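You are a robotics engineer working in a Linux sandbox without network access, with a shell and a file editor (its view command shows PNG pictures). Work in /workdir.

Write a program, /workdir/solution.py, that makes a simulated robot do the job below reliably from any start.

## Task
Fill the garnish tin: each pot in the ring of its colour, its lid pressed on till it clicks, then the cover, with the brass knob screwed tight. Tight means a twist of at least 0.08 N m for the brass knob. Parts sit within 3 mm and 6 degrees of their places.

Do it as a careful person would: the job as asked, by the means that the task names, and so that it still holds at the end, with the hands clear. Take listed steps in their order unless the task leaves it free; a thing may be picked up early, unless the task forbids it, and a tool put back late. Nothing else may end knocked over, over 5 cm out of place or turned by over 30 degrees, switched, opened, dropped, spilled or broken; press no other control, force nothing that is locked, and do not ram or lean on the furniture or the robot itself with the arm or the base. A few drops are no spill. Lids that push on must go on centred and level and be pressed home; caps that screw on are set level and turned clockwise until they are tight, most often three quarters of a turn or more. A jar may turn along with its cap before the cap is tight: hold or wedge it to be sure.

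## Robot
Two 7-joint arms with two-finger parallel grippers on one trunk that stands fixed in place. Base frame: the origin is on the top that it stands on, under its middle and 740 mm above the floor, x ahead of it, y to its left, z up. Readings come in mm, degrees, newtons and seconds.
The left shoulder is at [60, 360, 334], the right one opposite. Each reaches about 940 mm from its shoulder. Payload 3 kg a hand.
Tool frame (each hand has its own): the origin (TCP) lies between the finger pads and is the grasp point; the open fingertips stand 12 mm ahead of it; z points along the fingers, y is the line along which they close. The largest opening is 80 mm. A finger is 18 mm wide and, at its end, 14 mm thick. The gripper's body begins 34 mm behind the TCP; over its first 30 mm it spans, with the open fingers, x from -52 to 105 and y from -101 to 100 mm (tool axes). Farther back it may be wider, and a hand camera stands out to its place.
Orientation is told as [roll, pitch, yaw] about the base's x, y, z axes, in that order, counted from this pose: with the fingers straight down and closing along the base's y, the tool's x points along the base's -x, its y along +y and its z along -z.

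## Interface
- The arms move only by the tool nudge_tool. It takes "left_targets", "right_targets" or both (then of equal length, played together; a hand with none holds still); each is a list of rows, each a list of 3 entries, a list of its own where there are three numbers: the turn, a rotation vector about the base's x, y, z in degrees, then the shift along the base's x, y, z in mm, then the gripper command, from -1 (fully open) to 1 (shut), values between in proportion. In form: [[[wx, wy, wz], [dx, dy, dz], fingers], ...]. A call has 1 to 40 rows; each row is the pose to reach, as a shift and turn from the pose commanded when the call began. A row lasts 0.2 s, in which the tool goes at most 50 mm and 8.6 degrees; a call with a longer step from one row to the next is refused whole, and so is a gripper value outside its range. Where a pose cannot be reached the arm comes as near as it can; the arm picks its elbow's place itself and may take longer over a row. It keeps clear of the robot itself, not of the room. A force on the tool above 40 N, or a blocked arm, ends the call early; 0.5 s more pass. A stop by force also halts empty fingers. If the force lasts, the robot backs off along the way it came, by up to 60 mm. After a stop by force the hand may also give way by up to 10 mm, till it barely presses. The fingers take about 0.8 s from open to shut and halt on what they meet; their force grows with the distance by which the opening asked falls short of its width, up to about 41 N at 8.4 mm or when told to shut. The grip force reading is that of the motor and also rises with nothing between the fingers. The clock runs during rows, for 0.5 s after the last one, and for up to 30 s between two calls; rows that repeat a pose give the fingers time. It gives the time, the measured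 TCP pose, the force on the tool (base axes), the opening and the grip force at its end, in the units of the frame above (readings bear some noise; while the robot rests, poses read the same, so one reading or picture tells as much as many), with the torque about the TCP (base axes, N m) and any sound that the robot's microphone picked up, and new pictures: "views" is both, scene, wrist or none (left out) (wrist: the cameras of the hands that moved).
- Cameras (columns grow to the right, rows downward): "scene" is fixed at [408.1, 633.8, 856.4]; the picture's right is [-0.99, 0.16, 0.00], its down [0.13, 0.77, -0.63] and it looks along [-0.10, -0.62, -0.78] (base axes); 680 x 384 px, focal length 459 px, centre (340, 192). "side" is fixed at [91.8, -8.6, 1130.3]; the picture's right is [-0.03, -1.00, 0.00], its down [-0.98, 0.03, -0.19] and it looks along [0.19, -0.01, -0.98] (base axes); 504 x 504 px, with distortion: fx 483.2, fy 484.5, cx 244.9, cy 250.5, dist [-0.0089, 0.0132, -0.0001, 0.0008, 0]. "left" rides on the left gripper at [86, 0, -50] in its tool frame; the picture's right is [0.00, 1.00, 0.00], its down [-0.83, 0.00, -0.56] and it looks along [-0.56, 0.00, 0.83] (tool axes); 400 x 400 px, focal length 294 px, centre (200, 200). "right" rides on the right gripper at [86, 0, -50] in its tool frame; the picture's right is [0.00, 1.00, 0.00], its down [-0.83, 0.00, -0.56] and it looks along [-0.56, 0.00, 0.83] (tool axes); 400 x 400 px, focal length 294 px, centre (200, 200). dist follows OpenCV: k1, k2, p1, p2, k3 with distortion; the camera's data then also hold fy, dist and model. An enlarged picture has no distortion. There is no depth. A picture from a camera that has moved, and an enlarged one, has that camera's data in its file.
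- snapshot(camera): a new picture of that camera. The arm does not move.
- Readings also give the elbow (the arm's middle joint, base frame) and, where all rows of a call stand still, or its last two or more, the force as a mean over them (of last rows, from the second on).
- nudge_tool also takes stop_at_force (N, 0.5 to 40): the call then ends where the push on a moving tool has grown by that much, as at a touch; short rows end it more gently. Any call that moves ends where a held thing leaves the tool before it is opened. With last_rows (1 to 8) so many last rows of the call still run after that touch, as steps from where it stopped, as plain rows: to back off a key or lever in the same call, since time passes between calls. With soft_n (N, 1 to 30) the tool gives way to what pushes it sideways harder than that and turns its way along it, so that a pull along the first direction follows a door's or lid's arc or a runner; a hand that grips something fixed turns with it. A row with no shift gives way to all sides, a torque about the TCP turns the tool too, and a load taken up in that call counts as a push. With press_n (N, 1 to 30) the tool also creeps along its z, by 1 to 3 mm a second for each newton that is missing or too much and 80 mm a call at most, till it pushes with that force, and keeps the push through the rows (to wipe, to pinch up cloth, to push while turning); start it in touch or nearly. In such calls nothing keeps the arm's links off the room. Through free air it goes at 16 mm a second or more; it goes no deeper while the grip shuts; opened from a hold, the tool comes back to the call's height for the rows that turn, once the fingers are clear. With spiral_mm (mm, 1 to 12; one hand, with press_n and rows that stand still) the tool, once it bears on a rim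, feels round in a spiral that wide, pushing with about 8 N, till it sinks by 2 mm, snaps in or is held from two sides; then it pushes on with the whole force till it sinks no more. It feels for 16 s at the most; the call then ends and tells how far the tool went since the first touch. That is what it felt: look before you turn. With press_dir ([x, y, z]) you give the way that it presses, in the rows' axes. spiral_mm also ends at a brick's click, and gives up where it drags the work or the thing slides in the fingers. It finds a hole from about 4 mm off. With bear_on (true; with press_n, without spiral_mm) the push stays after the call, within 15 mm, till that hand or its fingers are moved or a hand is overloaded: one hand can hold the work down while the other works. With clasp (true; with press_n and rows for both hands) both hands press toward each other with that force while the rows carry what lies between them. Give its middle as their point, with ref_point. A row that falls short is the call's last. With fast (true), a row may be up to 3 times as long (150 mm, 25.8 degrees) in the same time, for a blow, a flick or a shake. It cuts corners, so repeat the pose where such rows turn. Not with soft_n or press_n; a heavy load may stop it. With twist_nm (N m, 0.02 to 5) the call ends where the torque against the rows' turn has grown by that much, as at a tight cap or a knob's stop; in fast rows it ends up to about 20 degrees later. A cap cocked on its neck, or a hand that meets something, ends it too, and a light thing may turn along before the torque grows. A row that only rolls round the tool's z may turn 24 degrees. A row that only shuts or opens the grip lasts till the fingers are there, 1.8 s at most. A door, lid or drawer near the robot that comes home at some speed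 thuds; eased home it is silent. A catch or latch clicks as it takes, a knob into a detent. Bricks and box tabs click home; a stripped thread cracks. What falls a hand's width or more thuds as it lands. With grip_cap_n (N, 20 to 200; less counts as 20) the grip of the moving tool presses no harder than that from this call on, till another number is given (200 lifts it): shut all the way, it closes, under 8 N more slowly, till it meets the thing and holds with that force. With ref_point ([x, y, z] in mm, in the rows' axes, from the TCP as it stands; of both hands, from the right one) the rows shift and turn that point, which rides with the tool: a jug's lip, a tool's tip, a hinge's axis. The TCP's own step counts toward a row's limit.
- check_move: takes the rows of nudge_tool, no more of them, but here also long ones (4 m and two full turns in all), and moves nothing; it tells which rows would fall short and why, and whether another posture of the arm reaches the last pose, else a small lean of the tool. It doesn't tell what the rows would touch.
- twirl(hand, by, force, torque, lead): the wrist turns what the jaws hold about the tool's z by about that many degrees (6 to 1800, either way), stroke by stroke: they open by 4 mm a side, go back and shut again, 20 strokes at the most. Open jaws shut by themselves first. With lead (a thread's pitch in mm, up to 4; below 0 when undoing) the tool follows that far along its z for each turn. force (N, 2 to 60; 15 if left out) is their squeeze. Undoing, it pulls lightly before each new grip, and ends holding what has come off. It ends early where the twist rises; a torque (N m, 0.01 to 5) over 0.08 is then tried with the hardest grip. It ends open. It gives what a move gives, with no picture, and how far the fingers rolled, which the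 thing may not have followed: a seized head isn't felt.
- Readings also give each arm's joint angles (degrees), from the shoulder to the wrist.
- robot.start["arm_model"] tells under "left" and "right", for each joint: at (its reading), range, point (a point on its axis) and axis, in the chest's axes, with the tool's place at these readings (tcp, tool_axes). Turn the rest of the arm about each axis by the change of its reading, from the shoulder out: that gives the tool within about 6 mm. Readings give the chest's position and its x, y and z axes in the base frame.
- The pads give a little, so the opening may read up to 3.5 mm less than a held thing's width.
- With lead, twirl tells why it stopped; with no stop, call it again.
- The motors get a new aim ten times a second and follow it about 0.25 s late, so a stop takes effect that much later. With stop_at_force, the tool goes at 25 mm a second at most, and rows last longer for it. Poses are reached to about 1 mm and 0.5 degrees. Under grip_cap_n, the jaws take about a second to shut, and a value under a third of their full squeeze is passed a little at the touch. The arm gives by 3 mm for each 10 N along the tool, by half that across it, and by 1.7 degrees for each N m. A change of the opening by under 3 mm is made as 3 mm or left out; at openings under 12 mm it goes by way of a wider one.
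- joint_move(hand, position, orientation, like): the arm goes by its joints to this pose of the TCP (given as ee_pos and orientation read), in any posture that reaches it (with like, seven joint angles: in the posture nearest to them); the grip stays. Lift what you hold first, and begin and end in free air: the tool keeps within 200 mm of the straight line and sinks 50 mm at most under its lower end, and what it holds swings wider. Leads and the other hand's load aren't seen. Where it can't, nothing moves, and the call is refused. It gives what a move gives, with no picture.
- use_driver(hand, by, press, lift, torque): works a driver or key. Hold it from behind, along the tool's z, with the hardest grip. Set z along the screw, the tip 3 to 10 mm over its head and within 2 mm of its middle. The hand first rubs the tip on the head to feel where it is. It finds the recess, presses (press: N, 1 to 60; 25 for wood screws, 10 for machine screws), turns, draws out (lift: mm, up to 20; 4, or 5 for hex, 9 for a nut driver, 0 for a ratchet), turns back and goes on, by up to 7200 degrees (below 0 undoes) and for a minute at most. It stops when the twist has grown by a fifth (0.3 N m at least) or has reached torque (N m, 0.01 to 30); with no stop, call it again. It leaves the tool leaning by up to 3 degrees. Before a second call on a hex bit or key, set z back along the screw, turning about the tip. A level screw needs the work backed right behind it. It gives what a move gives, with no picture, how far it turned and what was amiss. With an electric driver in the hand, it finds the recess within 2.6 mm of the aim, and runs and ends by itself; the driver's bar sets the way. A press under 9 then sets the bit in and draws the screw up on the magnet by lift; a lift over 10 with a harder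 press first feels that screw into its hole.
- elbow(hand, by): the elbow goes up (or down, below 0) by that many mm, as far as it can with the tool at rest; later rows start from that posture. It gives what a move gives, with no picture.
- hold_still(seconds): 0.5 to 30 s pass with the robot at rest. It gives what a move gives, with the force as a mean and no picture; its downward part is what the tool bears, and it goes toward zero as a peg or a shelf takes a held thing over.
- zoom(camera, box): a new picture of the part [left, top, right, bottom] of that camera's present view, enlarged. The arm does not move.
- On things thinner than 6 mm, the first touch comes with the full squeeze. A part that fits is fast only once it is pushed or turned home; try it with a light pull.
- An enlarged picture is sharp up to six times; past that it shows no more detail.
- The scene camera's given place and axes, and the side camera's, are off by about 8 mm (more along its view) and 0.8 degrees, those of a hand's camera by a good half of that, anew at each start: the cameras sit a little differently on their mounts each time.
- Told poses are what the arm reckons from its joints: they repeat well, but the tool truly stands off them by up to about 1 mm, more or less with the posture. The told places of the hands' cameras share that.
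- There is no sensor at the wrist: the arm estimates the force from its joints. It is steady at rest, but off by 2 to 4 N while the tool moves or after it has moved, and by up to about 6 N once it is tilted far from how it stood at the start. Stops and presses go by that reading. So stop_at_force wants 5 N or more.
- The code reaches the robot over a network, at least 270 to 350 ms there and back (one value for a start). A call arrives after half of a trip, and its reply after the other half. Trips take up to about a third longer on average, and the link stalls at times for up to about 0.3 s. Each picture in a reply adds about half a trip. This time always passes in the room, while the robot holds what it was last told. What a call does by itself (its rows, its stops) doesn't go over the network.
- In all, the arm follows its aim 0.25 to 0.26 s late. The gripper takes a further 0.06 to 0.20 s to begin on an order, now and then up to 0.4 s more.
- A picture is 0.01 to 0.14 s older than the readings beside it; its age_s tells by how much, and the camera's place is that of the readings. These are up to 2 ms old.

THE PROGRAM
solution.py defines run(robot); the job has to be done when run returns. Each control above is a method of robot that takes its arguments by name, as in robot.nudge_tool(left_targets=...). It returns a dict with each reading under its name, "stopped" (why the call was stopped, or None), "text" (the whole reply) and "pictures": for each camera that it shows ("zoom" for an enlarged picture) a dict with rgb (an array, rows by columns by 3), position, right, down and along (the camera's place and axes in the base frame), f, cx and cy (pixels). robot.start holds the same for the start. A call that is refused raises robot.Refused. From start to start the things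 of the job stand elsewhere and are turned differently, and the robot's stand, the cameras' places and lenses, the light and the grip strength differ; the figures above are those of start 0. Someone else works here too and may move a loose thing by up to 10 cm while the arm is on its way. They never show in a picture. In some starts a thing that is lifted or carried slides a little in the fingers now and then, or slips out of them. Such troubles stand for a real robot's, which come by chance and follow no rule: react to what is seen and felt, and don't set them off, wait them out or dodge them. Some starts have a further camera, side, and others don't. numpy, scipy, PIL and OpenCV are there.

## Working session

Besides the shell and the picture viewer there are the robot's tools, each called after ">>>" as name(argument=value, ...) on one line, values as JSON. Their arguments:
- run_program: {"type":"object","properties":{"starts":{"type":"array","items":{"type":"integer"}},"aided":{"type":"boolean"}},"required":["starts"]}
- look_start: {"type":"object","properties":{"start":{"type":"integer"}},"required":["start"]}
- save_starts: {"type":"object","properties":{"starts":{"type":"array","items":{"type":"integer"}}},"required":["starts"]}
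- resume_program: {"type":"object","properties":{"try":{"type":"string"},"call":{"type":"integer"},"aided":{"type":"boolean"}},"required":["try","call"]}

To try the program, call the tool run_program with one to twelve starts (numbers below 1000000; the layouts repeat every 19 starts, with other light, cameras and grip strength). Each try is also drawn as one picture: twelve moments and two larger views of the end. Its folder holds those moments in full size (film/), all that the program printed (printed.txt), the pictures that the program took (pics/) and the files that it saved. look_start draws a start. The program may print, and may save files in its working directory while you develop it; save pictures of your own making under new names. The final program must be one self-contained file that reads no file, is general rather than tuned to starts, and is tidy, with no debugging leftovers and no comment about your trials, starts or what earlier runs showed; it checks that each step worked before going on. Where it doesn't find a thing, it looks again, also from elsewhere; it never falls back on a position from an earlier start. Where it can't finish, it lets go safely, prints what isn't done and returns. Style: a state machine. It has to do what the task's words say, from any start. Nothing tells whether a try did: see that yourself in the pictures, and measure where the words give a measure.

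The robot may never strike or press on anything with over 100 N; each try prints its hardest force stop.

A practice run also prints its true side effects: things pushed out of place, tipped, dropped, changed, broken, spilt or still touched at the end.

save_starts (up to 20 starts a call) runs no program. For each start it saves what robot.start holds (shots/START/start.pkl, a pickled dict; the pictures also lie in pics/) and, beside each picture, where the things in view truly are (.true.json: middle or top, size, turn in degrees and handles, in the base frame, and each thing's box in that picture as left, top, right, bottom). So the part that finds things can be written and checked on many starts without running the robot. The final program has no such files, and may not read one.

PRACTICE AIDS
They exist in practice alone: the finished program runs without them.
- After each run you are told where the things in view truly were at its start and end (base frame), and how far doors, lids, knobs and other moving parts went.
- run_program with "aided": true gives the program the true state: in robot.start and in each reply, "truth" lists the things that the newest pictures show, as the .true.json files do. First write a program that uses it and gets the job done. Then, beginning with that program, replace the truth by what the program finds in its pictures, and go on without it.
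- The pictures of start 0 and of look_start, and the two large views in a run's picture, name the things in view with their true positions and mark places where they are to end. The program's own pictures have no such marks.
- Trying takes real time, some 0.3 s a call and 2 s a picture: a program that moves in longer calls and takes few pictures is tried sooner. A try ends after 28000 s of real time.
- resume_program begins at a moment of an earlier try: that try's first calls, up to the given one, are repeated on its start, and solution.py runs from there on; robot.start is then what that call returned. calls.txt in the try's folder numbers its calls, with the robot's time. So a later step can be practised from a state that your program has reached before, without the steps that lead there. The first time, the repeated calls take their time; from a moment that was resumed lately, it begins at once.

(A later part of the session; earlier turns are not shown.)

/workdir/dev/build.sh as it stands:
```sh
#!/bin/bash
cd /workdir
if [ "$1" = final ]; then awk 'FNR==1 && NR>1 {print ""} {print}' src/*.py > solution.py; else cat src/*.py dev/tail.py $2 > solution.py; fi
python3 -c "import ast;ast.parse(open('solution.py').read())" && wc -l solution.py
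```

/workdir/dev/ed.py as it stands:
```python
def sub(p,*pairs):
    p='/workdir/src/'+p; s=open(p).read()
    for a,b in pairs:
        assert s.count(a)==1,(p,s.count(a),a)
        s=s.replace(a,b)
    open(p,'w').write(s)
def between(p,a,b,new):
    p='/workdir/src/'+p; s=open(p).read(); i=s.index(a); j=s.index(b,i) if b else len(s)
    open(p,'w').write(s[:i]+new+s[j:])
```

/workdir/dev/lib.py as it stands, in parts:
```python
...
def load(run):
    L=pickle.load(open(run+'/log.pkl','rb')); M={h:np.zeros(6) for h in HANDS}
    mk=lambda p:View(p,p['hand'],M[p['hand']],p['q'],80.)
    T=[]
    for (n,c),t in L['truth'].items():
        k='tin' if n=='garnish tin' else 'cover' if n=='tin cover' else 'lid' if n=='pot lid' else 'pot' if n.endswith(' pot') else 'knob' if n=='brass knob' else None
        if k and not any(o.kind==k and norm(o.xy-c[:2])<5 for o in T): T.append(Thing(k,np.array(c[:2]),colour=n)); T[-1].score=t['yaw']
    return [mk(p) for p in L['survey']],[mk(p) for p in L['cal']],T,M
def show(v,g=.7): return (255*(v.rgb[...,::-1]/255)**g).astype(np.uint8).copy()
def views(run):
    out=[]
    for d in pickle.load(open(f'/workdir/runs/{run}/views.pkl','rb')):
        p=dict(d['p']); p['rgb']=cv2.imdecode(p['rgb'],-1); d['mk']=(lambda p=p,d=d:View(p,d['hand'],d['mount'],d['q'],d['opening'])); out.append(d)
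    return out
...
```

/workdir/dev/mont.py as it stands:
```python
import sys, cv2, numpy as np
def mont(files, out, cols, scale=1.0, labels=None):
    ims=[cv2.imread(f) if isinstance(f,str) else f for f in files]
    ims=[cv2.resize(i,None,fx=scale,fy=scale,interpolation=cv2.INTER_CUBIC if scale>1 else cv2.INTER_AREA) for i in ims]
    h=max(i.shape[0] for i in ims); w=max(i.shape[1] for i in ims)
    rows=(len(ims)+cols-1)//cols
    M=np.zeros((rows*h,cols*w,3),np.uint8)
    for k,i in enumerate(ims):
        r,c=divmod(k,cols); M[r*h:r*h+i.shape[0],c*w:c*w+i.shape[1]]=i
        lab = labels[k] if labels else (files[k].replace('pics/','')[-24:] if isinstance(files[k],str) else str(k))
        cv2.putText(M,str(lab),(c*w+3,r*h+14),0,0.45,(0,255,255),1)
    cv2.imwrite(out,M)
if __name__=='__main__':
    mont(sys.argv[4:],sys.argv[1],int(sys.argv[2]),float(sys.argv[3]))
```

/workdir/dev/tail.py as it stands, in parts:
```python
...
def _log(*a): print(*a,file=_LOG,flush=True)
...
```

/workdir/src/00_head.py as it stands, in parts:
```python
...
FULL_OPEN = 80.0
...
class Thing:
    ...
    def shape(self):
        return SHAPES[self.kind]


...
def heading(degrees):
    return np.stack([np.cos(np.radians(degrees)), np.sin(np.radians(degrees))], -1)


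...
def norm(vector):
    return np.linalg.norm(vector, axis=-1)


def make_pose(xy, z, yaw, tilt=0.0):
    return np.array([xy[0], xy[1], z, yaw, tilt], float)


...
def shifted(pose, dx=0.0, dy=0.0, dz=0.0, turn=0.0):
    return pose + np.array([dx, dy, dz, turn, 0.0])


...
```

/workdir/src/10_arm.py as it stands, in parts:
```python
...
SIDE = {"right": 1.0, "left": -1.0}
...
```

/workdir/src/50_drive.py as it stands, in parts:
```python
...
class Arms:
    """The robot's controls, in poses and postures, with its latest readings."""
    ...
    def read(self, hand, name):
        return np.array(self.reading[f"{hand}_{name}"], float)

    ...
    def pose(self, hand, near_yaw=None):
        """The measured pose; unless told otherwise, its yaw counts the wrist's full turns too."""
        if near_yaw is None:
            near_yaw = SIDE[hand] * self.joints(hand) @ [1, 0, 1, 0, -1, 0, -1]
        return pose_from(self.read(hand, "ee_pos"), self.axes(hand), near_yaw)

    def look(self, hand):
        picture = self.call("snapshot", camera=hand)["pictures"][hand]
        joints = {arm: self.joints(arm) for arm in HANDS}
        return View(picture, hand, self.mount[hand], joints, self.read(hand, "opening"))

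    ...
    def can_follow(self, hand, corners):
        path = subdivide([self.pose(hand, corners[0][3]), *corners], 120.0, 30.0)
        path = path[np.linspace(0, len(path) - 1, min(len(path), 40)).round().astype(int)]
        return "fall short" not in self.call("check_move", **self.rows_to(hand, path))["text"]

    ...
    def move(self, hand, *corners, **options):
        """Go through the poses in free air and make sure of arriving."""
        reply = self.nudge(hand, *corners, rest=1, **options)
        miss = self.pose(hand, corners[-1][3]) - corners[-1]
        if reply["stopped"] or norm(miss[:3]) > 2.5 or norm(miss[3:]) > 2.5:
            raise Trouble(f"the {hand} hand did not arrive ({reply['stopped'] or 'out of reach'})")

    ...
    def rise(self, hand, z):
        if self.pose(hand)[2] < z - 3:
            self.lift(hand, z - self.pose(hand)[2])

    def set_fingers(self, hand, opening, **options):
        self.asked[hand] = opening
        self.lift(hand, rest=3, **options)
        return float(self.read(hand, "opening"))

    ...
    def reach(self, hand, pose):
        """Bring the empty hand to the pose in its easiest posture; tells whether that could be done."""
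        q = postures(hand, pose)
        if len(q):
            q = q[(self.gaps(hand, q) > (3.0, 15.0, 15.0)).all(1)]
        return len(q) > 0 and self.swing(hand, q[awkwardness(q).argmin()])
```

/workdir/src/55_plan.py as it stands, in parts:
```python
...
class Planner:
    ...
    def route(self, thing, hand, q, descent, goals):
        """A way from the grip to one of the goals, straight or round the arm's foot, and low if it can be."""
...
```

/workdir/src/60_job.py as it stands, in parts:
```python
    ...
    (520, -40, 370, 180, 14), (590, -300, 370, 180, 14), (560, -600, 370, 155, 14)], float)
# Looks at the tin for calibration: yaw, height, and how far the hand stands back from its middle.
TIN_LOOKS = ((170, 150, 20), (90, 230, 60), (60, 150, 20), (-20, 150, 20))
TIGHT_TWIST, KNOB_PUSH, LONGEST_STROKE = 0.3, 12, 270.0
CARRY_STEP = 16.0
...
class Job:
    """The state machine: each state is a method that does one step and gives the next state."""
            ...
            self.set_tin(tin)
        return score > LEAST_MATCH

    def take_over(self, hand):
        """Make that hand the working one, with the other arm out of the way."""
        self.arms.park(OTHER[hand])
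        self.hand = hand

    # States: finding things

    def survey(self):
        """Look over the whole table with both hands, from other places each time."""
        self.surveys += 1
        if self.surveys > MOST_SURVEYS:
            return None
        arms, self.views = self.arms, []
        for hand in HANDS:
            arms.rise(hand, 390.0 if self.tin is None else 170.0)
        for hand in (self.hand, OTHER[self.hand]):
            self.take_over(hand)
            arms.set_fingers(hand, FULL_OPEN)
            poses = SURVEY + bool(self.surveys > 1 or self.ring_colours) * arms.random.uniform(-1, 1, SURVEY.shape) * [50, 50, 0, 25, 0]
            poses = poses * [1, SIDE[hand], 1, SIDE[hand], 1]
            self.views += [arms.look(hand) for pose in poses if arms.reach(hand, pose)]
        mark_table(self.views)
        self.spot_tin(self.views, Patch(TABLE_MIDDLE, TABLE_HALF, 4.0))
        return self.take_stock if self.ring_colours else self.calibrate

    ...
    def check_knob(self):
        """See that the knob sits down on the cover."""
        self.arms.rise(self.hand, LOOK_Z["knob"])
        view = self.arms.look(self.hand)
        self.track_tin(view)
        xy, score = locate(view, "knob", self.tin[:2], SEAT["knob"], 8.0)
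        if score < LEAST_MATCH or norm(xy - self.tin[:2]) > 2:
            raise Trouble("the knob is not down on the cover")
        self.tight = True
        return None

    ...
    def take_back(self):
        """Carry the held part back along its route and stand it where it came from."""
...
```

```bash
cd /workdir; for d in runs/018* runs/019* runs/020*; do echo "== $d"; grep -n -E "TROUBLE|left the tool" $d/log.txt | cut -c1-260; done
```

```text
== runs/018_start39
350:TROUBLE the pot is not where it was
== runs/018_start41
130:TROUBLE the pot is not where it was
390:TROUBLE the pot is not where it was
458:TROUBLE the pot is not where it was
526:TROUBLE the pot is not where it was
587:TROUBLE the pot is not where it was
746:TROUBLE the pot does not sit in its place
== runs/018_start42
656:TROUBLE the lid is not where it was
== runs/018_start43
742:TROUBLE the cover does not sit in its place
== runs/018_start44
== runs/018_start46
270:    170 nudge r  t362 [ 538.8 -153.3   78.1   13.5   -0.2] F [-0.  0. -0.] Mz 0.22 op 27.5 q [ 21  22   2 133  -2  25  12] in hand [-10.9  36.9  60. ] tilt 0 ['stopped in row 10 (right hand): the held thing left the tool']
271:TROUBLE the right hand did not arrive (stopped in row 10 (right hand): the held thing left the tool; the commanded pose is now the measured one)
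== runs/018_start47
223:    149 nudge r  t316 [ 465.4 -166.1  100.1   19.1   -0.1] F [ 1. -2. -2.] Mz -0.14 op 27.2 q [ 25  10   1 147  -1  22   7] in hand [ 2.1 -4.4 82.1] tilt 0 ['stopped in row 10 (right hand): the held thing left the tool']
224:TROUBLE the right hand did not arrive (stopped in row 10 (right hand): the held thing left the tool; the commanded pose is now the measured one)
327:    222 nudge r  t476 [373.4 -88.  110.1 254.2  -0.1] F [ 1. -2. -1.] Mz -0.14 op 35.6 q [  19    5   21  154   -5   22 -210] in hand [ 0.9  2.5 82.1] tilt 90 ['stopped in row 15 (right hand): the held thing left the tool']
328:TROUBLE the right hand did not arrive (stopped in row 15 (right hand): the held thing left the tool; the commanded pose is now the measured one)
433:    296 nudge r  t640 [ 610.4 -429.7   80.5   45.2  -24.3] F [ 1.  1. -1.] Mz -0.03 op 35.6 q [-44  29  35 133  25  11 -84] in hand [-53.1  24.2  92.7] tilt 179 ['stopped in row 15 (right hand): the held thing left the tool']
434:TROUBLE the right hand did not arrive (stopped in row 15 (right hand): the held thing left the tool; the commanded pose is now the measured one)
== runs/018_start48
84:TROUBLE the pot is not where it was
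301:    201 nudge l  t414 [ 282.1 -191.4   79.2    0.6   -0.2] F [-2.  0. -2.] Mz -0.02 op 0.0 q [ 66  30   2 117  -2  32  70] in hand [ 4.4 -6.4 61.2] tilt 0 ['stopped in row 5 (left hand): the held thing left the tool']
302:TROUBLE the left hand did not arrive (stopped in row 5 (left hand): the held thing left the tool; the commanded pose is now the measured one)
413:    278 nudge l  t582 [ 294.4 -289.    79.4 -134.9  -11.7] F [-2. -1. -0.] Mz 0.07 op 14.8 q [ 28  56  47  95 -39  43 -47] in hand [-28.    5.   68.5] tilt 0 ['stopped in row 10 (left hand): the held thing left the tool']
414:TROUBLE the left hand did not arrive (stopped in row 10 (left hand): the held thing left the tool; the commanded pose is now the measured one)
894:TROUBLE the cover does not sit in its place
== runs/019_start42
== runs/019_start46
== runs/019_start47
763:TROUBLE the knob is not where it was
== runs/019_start48
476:TROUBLE the lid is not where it was
765:TROUBLE the cover does not go down into place
== runs/020_start40
== runs/020_start49
368:TROUBLE the lid is not where it was
== runs/020_start50
265:    170 nudge l  t348 [ 365.2  -25.4  110.7 -160.9    0. ] F [1. 0. 1.] Mz 0.0 op 23.7 q [  60   14   -8  139    4   27 -112] in hand [-13.9  17.8  84.8] tilt 86 ['head pan, tilt: [-1.5, 64.2]', 'stopped in row 13 (left hand): the held thing left the tool'
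266:TROUBLE the left hand did not arrive (stopped in row 13 (left hand): the held thing left the tool; the commanded pose is now the measured one)
== runs/020_start51
== runs/020_start52
384:TROUBLE the lid is not where it was
917:TROUBLE the knob is not down on the cover
== runs/020_start53
== runs/020_start54
== runs/020_start55
113:    90 nudge l  t204 [221.3 -50.2  84.  -14.8  -0.1] F [ 1.  1. -1.] Mz -0.18 op 28.6 q [ 68  12   1 149   0  19  54] in hand [ -3.4 -18.3  66.1] tilt 0 ['stopped in row 4 (left hand): the held thing left the tool']
114:TROUBLE the left hand did not arrive (stopped in row 4 (left hand): the held thing left the tool; the commanded pose is now the measured one)
== runs/020_start56
302:    191 nudge l  t402 [ 320.  -260.    79.4  -90.1  -11.9] F [ 0. -0.  1.] Mz -0.2 op 25.1 q [ 34  45  34 105 -36  29  -2] in hand [32.2  3.6 56. ] tilt 1 ['stopped in row 13 (left hand): the held thing left the tool']
303:TROUBLE the left hand did not arrive (stopped in row 13 (left hand): the held thing left the tool; the commanded pose is now the measured one)
526:    337 nudge r  t700 [ 419.6 -289.4   72.2    0.1   11.9] F [-0. -1. -1.] Mz 0.0 op 0.0 q [ 35   9 -22 154  12  30   2] in hand [-15.2  -6.4  60.4] tilt 0 ['stopped in row 11 (right hand): the held thing left the tool']
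527:TROUBLE the right hand did not arrive (stopped in row 11 (right hand): the held thing left the tool; the commanded pose is now the measured one)
== runs/020_start57
```

```bash
cd /workdir; grep -n -E "plan |check |TROUBLE|SURVEY|REFUSED" runs/020_start57/log.txt | cut -c1-330 | sed -n 1,80p; cat runs/021_start57/printed.txt; python3 - <<'E'
import pickle
O=pickle.load(open('/workdir/runs/021_start57/out.pkl','rb'))
seen=set()
import re
for p,ok,t in O:
    k=re.sub(r'-?\d+\.?\d*','#',t)
    if k not in seen: seen.add(k); print(p,ok,t[:500]); print()
E
```

```text
1:SURVEY [0s]
72:  plan red pot right grip [ 201. -332.   32.   30.   54.] hover [ 230. -326.] to [ 530. -440.   32.   90.   54.] aside ring 0
79:    68 check every row is in reach
96:  plan red pot right grip [ 530. -440.   30.    0.    0.] hover [ 530. -440.] to [370. -25.  34. -25.   0.]  ring 0
103:    84 check every row is in reach
131:  plan purple pot right grip [ 427. -199.   30.   75.    0.] hover [ 427. -199.] to [424.  14.  34.  35.   0.]  ring 1
137:    102 check every row is in reach
168:  plan blue pot left grip [ 292. -342.   30.  105.    0.] hover [ 330. -330.] to [311.   3.  34. 335.   0.]  ring 3
178:    126 check left hand would fall short: row 14, 15, 16, 17 (row 14: joint 7 at its end (1 is at the shoulder); short by 9.0 mm and 106.0 degrees; another posture of the arm reaches the last pose)
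180:  plan green pot left grip [ 180. -202.   30.  210.    0.] hover [ 180. -202.] to [377. -90.  34. 275.   0.]  ring 5
187:    131 check every row is in reach
215:  plan white pot right grip [ 595. -321.   30.   60.    0.] hover [ 595. -321.] to [431. -51.  34. -24.   0.]  ring 6
225:    153 check every row is in reach
253:  plan blue pot left grip [ 292. -342.   32.  270.  -12.] hover [ 292. -342.] to [ 230. -150.   32.  270.  -12.] aside ring 3
263:    175 check every row is in reach
279:  plan blue pot left grip [ 230. -150.   30.    0.    0.] hover [ 230. -150.] to [311.   3.  34. -25.   0.]  ring 3
286:    190 check every row is in reach
313:  plan yellow pot right grip [ 400. -459.   32.  150.  -12.] hover [ 400. -459.] to [ 480. -450.   32.  135.  -12.] aside ring 2
322:    210 check every row is in reach
338:  plan yellow pot right grip [ 480. -450.   30.  120.    0.] hover [ 480. -450.] to [363.  41.  34.  96.   0.]  ring 2
344:    224 check every row is in reach
376:  plan pink pot left grip [  70. -230.   33.  225.  -24.] hover [  69. -200.] to [ 230. -150.   33.  270.  -24.] aside ring 4
386:    249 check left hand would fall short: row 1, 2, 3 (row 1: the arm would meet the robot's body; short by 20.0 mm and 0.0 degrees; another posture of the arm reaches the last pose)
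388:  plan pink pot left grip [  72. -230.   33.  270.  -24.] hover [  72. -230.] to [ 230. -150.   33.  270.  -24.] aside ring 4
395:    254 check left hand would fall short: row 1, 2, 3, 4 (row 1: the arm would meet the robot's body; short by 26.0 mm and 0.0 degrees; another posture of the arm reaches the last pose)
397:  plan pink pot right grip [  71. -230.   32.   75.   54.] hover [  71. -230.] to [ 410. -430.   32.    0.   54.] aside ring 4
407:    262 check right hand would fall short: row 7, 8, 9, 10, 11, 12, 13, 14, 15, 16, 17, 18, 19 (row 7: the arm would meet the robot's body; short by 26.0 mm and 5.0 degrees; another posture of the arm reaches the l
409:  plan pink pot left grip [  73. -231.   32.  240.  -12.] hover [  72. -201.] to [ 230. -150.   32.  270.  -12.] aside ring 4
418:    269 check left hand would fall short: row 1, 2, 3, 4 (row 1: the arm would meet the robot's body; short by 33.0 mm and 0.0 degrees; another posture of the arm reaches the last pose)
420:  plan pink pot left grip [  71. -230.   32.  285.  -12.] hover [  71. -200.] to [ 230. -150.   32.  315.  -12.] aside ring 4
427:    274 check left hand would fall short: row 1, 2, 3, 4 (row 1: the arm would meet the robot's body; short by 33.0 mm and 0.0 degrees; another posture of the arm reaches the last pose)
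429:  plan pink pot left grip [  71. -230.   33.   30.   34.] hover [  71. -200.] to [ 230. -150.   33.   45.   34.] aside ring 4
436:    279 check left hand would fall short: row 1, 2, 3, 4 (row 1: the arm would meet the robot's body; short by 56.0 mm and 0.0 degrees; another posture of the arm reaches the last pose)
438:  plan pink pot left grip [  71. -231.   33.   30.   44.] hover [  71. -201.] to [ 230. -150.   33.   45.   44.] aside ring 4
444:    283 check left hand would fall short: row 1, 2, 3, 4 (row 1: the arm would meet the robot's body; short by 40.0 mm and 0.0 degrees; another posture of the arm reaches the last pose)
446:  plan pink pot right grip [  71. -231.   32.   30.   54.] hover [  77. -171.] to [ 410. -430.   32.  -45.   54.] aside ring 4
455:    290 check right hand would fall short: row 1, 2, 3, 5, 6, 7, 8, 9, 10, 11, 12, 13, 14, 15, 16, 17, 18, 19 (row 1: the arm would meet the robot's body; short by 26.0 mm and 0.0 degrees; another posture of the ar
457:SURVEY [1012s]
503:SURVEY [1140s]
547:SURVEY [1259s]
591:SURVEY [1380s]
635:  plan pink pot left grip [  71. -230.   33.  240.  -34.] hover [  71. -230.] to [ 430. -210.   33.  180.  -34.] aside ring 4
640:SURVEY [1505s]
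684:SURVEY [1598s]
True
-34 [240, 255, 270, 285]
-24 []
-12 []
0 []
12 []
24 []
34 []
44 []
54 [60, 75]
62 [75]
1300 297
[  71.       -230.         32.981187    0.        -34.      ] False left hand would fall short: row 1 (row 1: the arm would meet the robot's body; short by 127.0 mm and 38.0 degrees; no clear posture reaches the last pose from here)

[  71.       -230.         32.981187   75.        -34.      ] False left hand would fall short: row 1 (row 1: the arm would meet the other arm; short by 155.0 mm and 80.0 degrees; no clear posture reaches the last pose from here)

[  71.       -230.         32.981187  225.        -34.      ] False left hand would fall short: row 1 (row 1: the arm would meet the robot's body; short by 16.0 mm and 3.0 degrees; no clear posture reaches the last pose from here; it does with the tool turned by [-18.0, -18.0, 17.0] degrees about the base axes)

[  71.       -230.         32.981187  240.        -34.      ] True every row is in reach

[  71.         -230.           32.33457598   90.           54.        ] False left hand would fall short: row 1 (row 1: joint 5 at its end (1 is at the shoulder); short by 7.0 mm and 4.0 degrees; no clear posture reaches the last pose from here; it does with the tool turned by [-11.0, 6.0, -9.0] degrees about the base axes)

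[ 139.26690573 -178.35455833   60.          271.09087477   12.        ] False left hand would fall short: row 1 (row 1: the arm would meet the other arm; short by 25.0 mm and 1.0 degrees; no clear posture reaches the last pose from here; it does with the tool turned by [0.0, 15.0, 3.0] degrees about the base axes)

[ -15.09029566 -205.71888591   60.          131.40261486   34.        ] True left hand would fall short: row 1 (row 1: the arm would meet the robot's body; short by 118.0 mm and 46.0 degrees; another posture of the arm reaches the last pose)

[ 191.89807723 -278.16422031   24.          340.5553767    24.        ] True left hand would fall short: row 1 (row 1: the arm would meet the other arm; short by 90.0 mm and 21.0 degrees; another posture of the arm reaches the last pose)
```

```bash
cd /workdir; sed -n '630,642p;396,408p' runs/020_start57/log.txt | cut -c1-330; cat dev/t14.py; ls runs/020_start57 runs/021_start57; cat runs/020_start57/printed.txt | head -20
```

```text
CHOOSE [730s]
  plan pink pot right grip [  71. -230.   32.   75.   54.] hover [  71. -230.] to [ 410. -430.   32.    0.   54.] aside ring 4
APPROACH [739s]
    255 joint l  t547 [ 430.5 -208.9  376.8  -73.1  -38.8] F [-0.  1. -2.] Mz -0.12 op 64.0 q [ 46   7  10 119 -34  11   4]  
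    256 joint l  t551 [560.6 542.  422.8 -24.1  -4.1] F [-2.  1. -0.] Mz -0.02 op 64.0 q [-21 -17   5 131 -28  45 -25]  
    257 joint l  t553 [166.8 757.7 360.5  30.2  -0.4] F [-1.  1. -1.] Mz -0.11 op 64.0 q [-72 -25  -3 140  -1  65 -44]  
    258 nudge r  t555 [ 167.  -757.9  361.2  -29.8    0. ] F [-1.  1. -2.] Mz 0.02 op 64.0 q [-72 -25  -2 140  -1  65 -44]  
    259 joint r  t558 [ 446.3 -442.8  376.7    5.8   -5.4] F [-1.  0. -2.] Mz -0.07 op 64.0 q [-24 -30   6 142  14  67 -29]  
    260 joint r  t561 [  71.3 -230.3  110.1   75.2   53.9] F [-2.  1. -2.] Mz 0.09 op 64.0 q [ 49  -3  32 168   6  69   0]  
    261 view 61 
      locate pot [  71.36 -230.33] 0.0 14.0 -> [  72.51 -231.07] 0.45
    262 check right hand would fall short: row 7, 8, 9, 10, 11, 12, 13, 14, 15, 16, 17, 18, 19 (row 7: the arm would meet the robot's body; short by 26.0 mm and 5.0 degrees; another posture of the arm reaches the l
CHOOSE [756s]
    448 view 138 
      spot_tin pot -> [363.88 -21.53] 0.4
TAKE_STOCK [1456s]
['red', 'purple', 'yellow', 'blue', 'pink', 'green', 'white'] tin[371. -24.] cover[417. 239.] pinkpot[  71. -230.] knob[ 466. -321.] lid[197.  36.] lid[ 328. -190.] lid[ 246. -426.] lid[ 96. 183.] lid[257. 140.] lid[149. -71.] lid[222. 327.]
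CHOOSE [1471s]
  plan pink pot left grip [  71. -230.   33.  240.  -34.] hover [  71. -230.] to [ 430. -210.   33.  180.  -34.] aside ring 4
APPROACH [1475s]
    449 joint r  t1135 [ 166.3 -758.3  360.4  -30.2   -0.2] F [ 2.  2. -2.] Mz 0.05 op 80.0 q [-74 -25  -1 140   0  65 -45]  
    450 nudge l  t1137 [166.7 758.2 360.8  30.1   0.1] F [-1.  1. -1.] Mz 0.06 op 64.0 q [-72 -25  -3 140  -1  65 -44]  
CHOOSE [1489s]
SURVEY [1505s]
    451 nudge l  t1154 [166.7 758.1 360.8  30.1   0.1] F [-1.  1. -1.] Mz 0.08 op 80.0 q [-72 -25  -3 140  -1  65 -44]  
    452 joint l  t1158 [179.3 658.6 369.9 -91.   10.1] F [-2.  1. -1.] Mz 0.05 op 80.0 q [ -64  -50   -2  158   -7   63 -154]  
exec(open('/workdir/dev/lib.py').read())
W=pickle.load(open('/workdir/dev/worlds.pkl','rb'))
class Fake(Arms):
    def __init__(s,room): s.room=room; s.asked={h:60. for h in HANDS}; s.random=np.random.default_rng(0)
    def joints(s,h): return PARKED
def sim(name,tin,F,rings,H,b):
    room=Room(); room.set_heights(H); room.bare=b; tt=Thing('tin',tin[:2]); room.things=[tt]+[Thing(*f) for f in F]; P=Planner(room); hand='right'; out=name+':'; t0=time.time(); nl=0
    A=Fake(room); at=PARKED
    for kind in ('pot','lid','cover','knob'):
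        while True:
            L=[t for t in room.things if t.kind==kind]
            if not L: break
            ring=lambda t: rings.index(t.colour) if kind=='pot' else nl if kind=='lid' else 0
            L.sort(key=lambda t:norm(t.xy-[400,-300*SIDE[hand]]))
            M=[t for t in L if kind=='pot' and ring(t)==0]
            p=P.choose([(t,goals_for(kind,tin,0)) for t in M],hand) or P.choose([(t,goals_for(kind,tin,ring(t))) for t in L],hand)
            if p is None: out+=f' FAIL {kind} '+' '.join(f'{t.xy.round()}r{ring(t)}' for t in L); [room.things.remove(t) for t in L]; break
            if p.hand!=hand:
                if abs(at-PARKED).max()>1 and next(A.ways(hand,at,PARKED),None) is None: out+=' NOPARK'
                at=PARKED
            hand=p.hand; A.asked[hand]=p.thing.shape.opening
            w=next(A.ways(hand,at,p.posture),None)
            if w is None: out+=f' NOWAY{p.thing.xy.round()}'; P.rule_out(p); continue
            at=follow(hand,p.posture,subdivide(p.descent+p.route+[np.r_[p.route[-1][:2],max(110,p.route[-2][2]),p.route[-1][3:]]],25,10))
            if at is None: out+=' NOFOLLOW'; at=PARKED
            else: at=at[-1]
            if os.environ.get("V"): print(kind,p.thing.xy,p.thing.colour,p.hand,p.descent[-1],p.route[-1],P.slack,round(time.time()-t0,1),flush=True)
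            hi='^'*int(p.route[1][2]>100)+'v'*(len(w)-1)
            if not p.aside:
                out+=' '+hand[0]+('*' if P.slack.any() else '')+hi; room.things.remove(p.thing); nl+=kind=='lid'
            else: out+=f" [{kind} {p.thing.xy.round()} {hand[0]} t{p.descent[-1][4]:.0f}{'*' if P.slack.any() else ''}{hi}]"; p.thing.xy=p.route[-1][:2]; p.thing.tries=getattr(p.thing,'tries',0)+1
            if getattr(p.thing,'tries',0)>2: out+=' LOOP'; room.things.remove(p.thing)
        if kind=='cover': tt.kind='closed tin'
    print(out,f'{time.time()-t0:.0f}s',flush=True)
if __name__=='__main__':
    for i,(name,w) in enumerate(W.items()):
        if len(sys.argv)<2 or name[5:] in sys.argv[1:] or sys.argv[1]==f'half{i%2}': sim(name,*w)
runs/020_start57:
calls.txt
film
film.png
log.txt
pics
printed.txt
solution.py
views.pkl
world331.pkl
world370.pkl
world409.pkl
world448.pkl
world489.pkl
world63.pkl

runs/021_start57:
calls.txt
film
film.png
log.txt
out.pkl
pics
printed.txt
solution.py
No pot is within reach; looking again.
No pot is within reach; looking again.
No pot is within reach; looking again.
No pot is within reach; looking again.
No pot is within reach; looking again.
No pot is within reach; looking again.
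Not done: 1 pot, 7 lid, 1 cover, 1 knob, tightening the knob.
```

```bash
cd /workdir; python3 - <<'E'
exec(open('/workdir/dev/lib.py').read())
V=views('016_start3'); ims=[show(V[i]['mk']()) for i in (28,163,191,192)]
V=views('018_start41'); ims+=[show(V[i]['mk']()) for i in (30,31,32,33)]
cv2.imwrite('view/a.png',np.vstack([np.hstack(ims[:4]),np.hstack(ims[4:])]))
E
ls shots | head; python3 -c "
import json,glob
f=sorted(glob.glob('/workdir/shots/*/pics/*scene*.true.json'))[0]; d=json.load(open(f)); print(f); [print(x) for x in (d if isinstance(d,list) else d.items())]" | cut -c1-600 | head -30
```

```text
0
1
10
11
12
13
14
15
16
17
/workdir/shots/0/pics/000_scene.true.json
('time_s', 0.0)
('things', [{'name': 'garnish tin', 'centre': [370.0, -24.0, 30.0], 'size': [200.0, 200.0, 60.0], 'yaw': -84.0, 'tilt': 0, 'foot_top_z': [0.0, 60.0], 'box': [260, 159, 349, 242]}, {'name': 'candied fruit pot', 'centre': [200.0, -331.0, 18.0], 'size': [48.0, 48.0, 36.0], 'yaw': 74.0, 'tilt': 0, 'foot_top_z': [0.0, 36.0], 'box': [345, 98, 362, 119]}, {'name': 'pistachio pot', 'centre': [180.0, -202.0, 18.0], 'size': [48.0, 48.0, 36.0], 'yaw': -16.0, 'tilt': 0, 'foot_top_z': [0.0, 36.0], 'box': [361, 129, 380, 151]}, {'name': 'coconut pot', 'centre': [593.0, -320.0, 18.0], 'size': [48.0, 48.0, 36
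```

View /workdir/view/a.png

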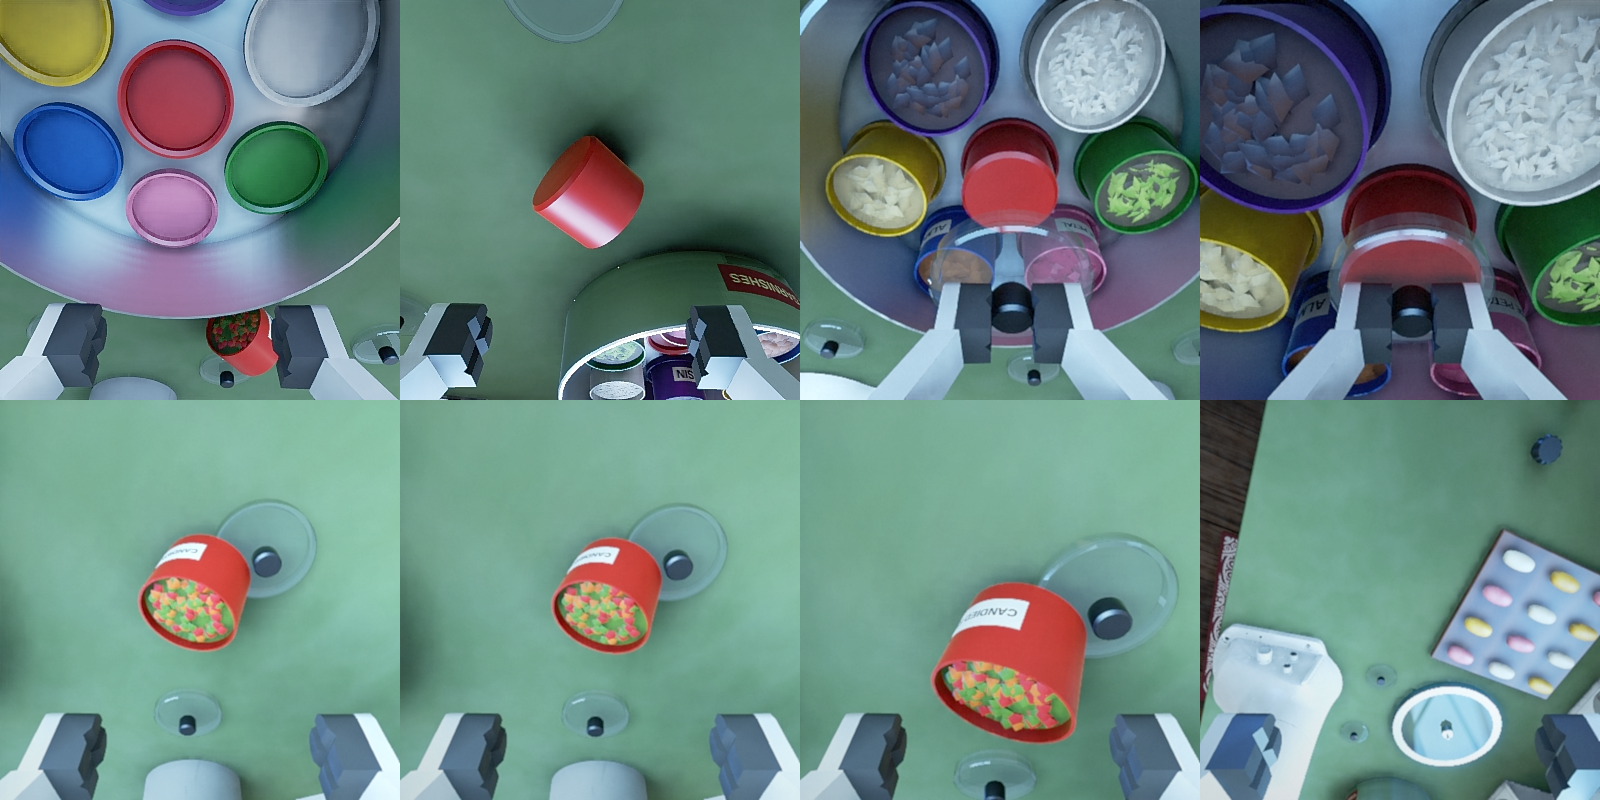

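```bash
cd /workdir; python3 - <<'E'
exec(open('dev/ed.py').read())
sub('60_job.py',
('''# Looks at the tin for calibration: yaw, height, and how far the hand stands back from its middle.
TIN_LOOKS = ((170, 150, 20), (90, 230, 60), (60, 150, 20), (-20, 150, 20))
''','''# Looks round a place: yaw, height, and how far the hand stands back from it.
TIN_LOOKS = ((170, 150, 20), (90, 230, 60), (60, 150, 20), (-20, 150, 20))
SEARCH_LOOKS = ((180, 200, 15), (90, 200, 15), (0, 200, 15), (-90, 200, 15))
'''),
('''    # States: finding things
''','''    def look_round(self, hand, xy, looks):
        """Views of a place from several sides, as many as that hand can take."""
        self.take_over(hand)
        self.arms.set_fingers(hand, FULL_OPEN)
        views = []
        for yaw, z, back in looks:
            ways = SIDE[hand] * (yaw + np.array([0, 30, -30]))
            poses = (make_pose(xy - back * heading(way), z + up, way) for up in (0, 60) for way in ways)
            if any(self.arms.reach(hand, pose) for pose in poses):
                views.append(self.arms.look(hand))
        return views

    # States: finding things
'''),
('''            self.take_over(hand)
            views = []
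            for yaw, z, back in TIN_LOOKS:
                poses = (make_pose(self.tin[:2] - back * heading(way), z + up, way)
                         for up, way in itertools.product((0, 60), SIDE[hand] * (yaw + np.array([0, 30, -30]))))
                if any(arms.reach(hand, pose) for pose in poses):
                    views.append(arms.look(hand))
''','''            views = self.look_round(hand, self.tin[:2], TIN_LOOKS)
'''),
('norm(xy - self.tin[:2]) > 2:','norm(xy - self.tin[:2]) > 3:'))
E
cat > dev/x4.py <<'E'
import pickle
_DROPS=[]
_carry0=Job.carry; _choose0=Job.choose
def _setup(self):
    if 'R' not in _S:
        _S['R']=R=np.random.default_rng(int(abs(self.tin*100).sum())); _S['mode']=MODES[int(R.integers(len(MODES)))]
        _S['npot']=int(R.integers(0,5)); _S['nlid']=int(R.integers(0,4)); _S['intin']=0; _S['gone']=set(); _log('MODE',_S['mode'],_S['npot'],_S['nlid'])
    return _S['R']
MODES=['pot','pot','lid']
def _drop(self,where):
    R=_S['R']; A=self.arms; h=self.hand; th=self.held
    if where=='tin':
        A.move(h,*self.plan.route[:-1],step=CARRY_STEP)
        p=A.pose(h); xy=self.tin[:2]+R.uniform(15,108)*heading(R.uniform(0,360)); A.move(h,make_pose(xy,p[2],p[3]))
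    else:
        A.move(h,*self.plan.route[:2],step=CARRY_STEP); p=A.pose(h)
        for k in range(6):
            g=make_pose(p[:2],100,p[3],R.choice([-30,45,55,60]) if th.kind!='pot' else R.choice([-38,55,60]))
            if A.can_follow(h,[shifted(p,dz=100-p[2]),g]): A.move(h,shifted(p,dz=100-p[2]),g); break
    at=A.pose(h)[:2]; A.set_fingers(h,FULL_OPEN); self.held=None; A.rise(h,170.)
    n0=len(_VIEWS); _S['state']='drop'; vs=self.look_round(h,at,SEARCH_LOOKS)
    T=[t for t in A.reading.get('truth',[])]
    _DROPS.append(dict(kind=th.kind,colour=th.colour,at=at,views=list(range(n0,len(_VIEWS))),things=[(t.kind,t.xy,t.colour) for t in self.room.things],shown=list(self.shown),tin=self.tin,rings=self.ring_colours,truth=dict(_S['last']),where=where,covered=self.covered))
    pickle.dump(_DROPS,open('drops.pkl','wb')); _log('DROP',th.kind,th.colour,where,at)
    _S['gone'].add(th.kind)
    return self.choose
_call1=Arms.call
def _call2(self,control,**k):
    r=_call1(self,control,**k)
    if control=='snapshot':
        _VIEWS[-1]['full']=r.get('truth',[])
        _S.setdefault('last',{}).update({(t['name'],i):t for i,t in enumerate(r.get('truth',[]))})
    return r
Arms.call=_call2
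def carry(self):
    _setup(self); k=self.held.kind
    if self.plan.aside: return _carry0(self)
    if _S['mode']=='pot' and k=='pot' and 7-self.shown.count('ring')>=_S['npot']:
        _S['intin']+=1
        return _drop(self,'tin' if _S['intin']<=3 else 'table')
    if _S['mode']=='pot' and k in('lid','knob'): return _drop(self,'table')
    if _S['mode']=='lid' and k=='lid' and self.shown.count('lid')>=_S['nlid']: return _drop(self,'tin')
    if k in('cover','knob'): return _drop(self,'tin')
    return _carry0(self)
Job.carry=carry
def choose(self):
    _setup(self); have={k:sum(t.kind==k for t in self.room.things) for k in('pot','lid','cover','knob')}
    if _S['mode']=='pot':
        have['lid']=max(have['lid']-5,0); have['cover']=0
        if not have['pot']: self.shown=['pot' if s=='ring' and i==6 else s for i,s in enumerate(self.shown)]; self.ring_for=lambda t:0
    if not any(have.values()): return None
    self.wanted=lambda:have
    return _choose0(self)
Job.choose=choose
_rec0=Job.recover
def recover(self):
    if self.held and self.arms.read(self.hand,'opening')>self.held.shape.grip_width-5: self.take_back(); self.room.things.pop()
    elif self.plan.thing in self.room.things: self.room.things.remove(self.plan.thing)
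    self.held=None; self.arms.set_fingers(self.hand,self.plan.thing.shape.release); self.arms.rise(self.hand,170.)
    return self.choose
Job.recover=recover
E
dev/build.sh dev dev/x4.py
```

```text
1731 solution.py
```

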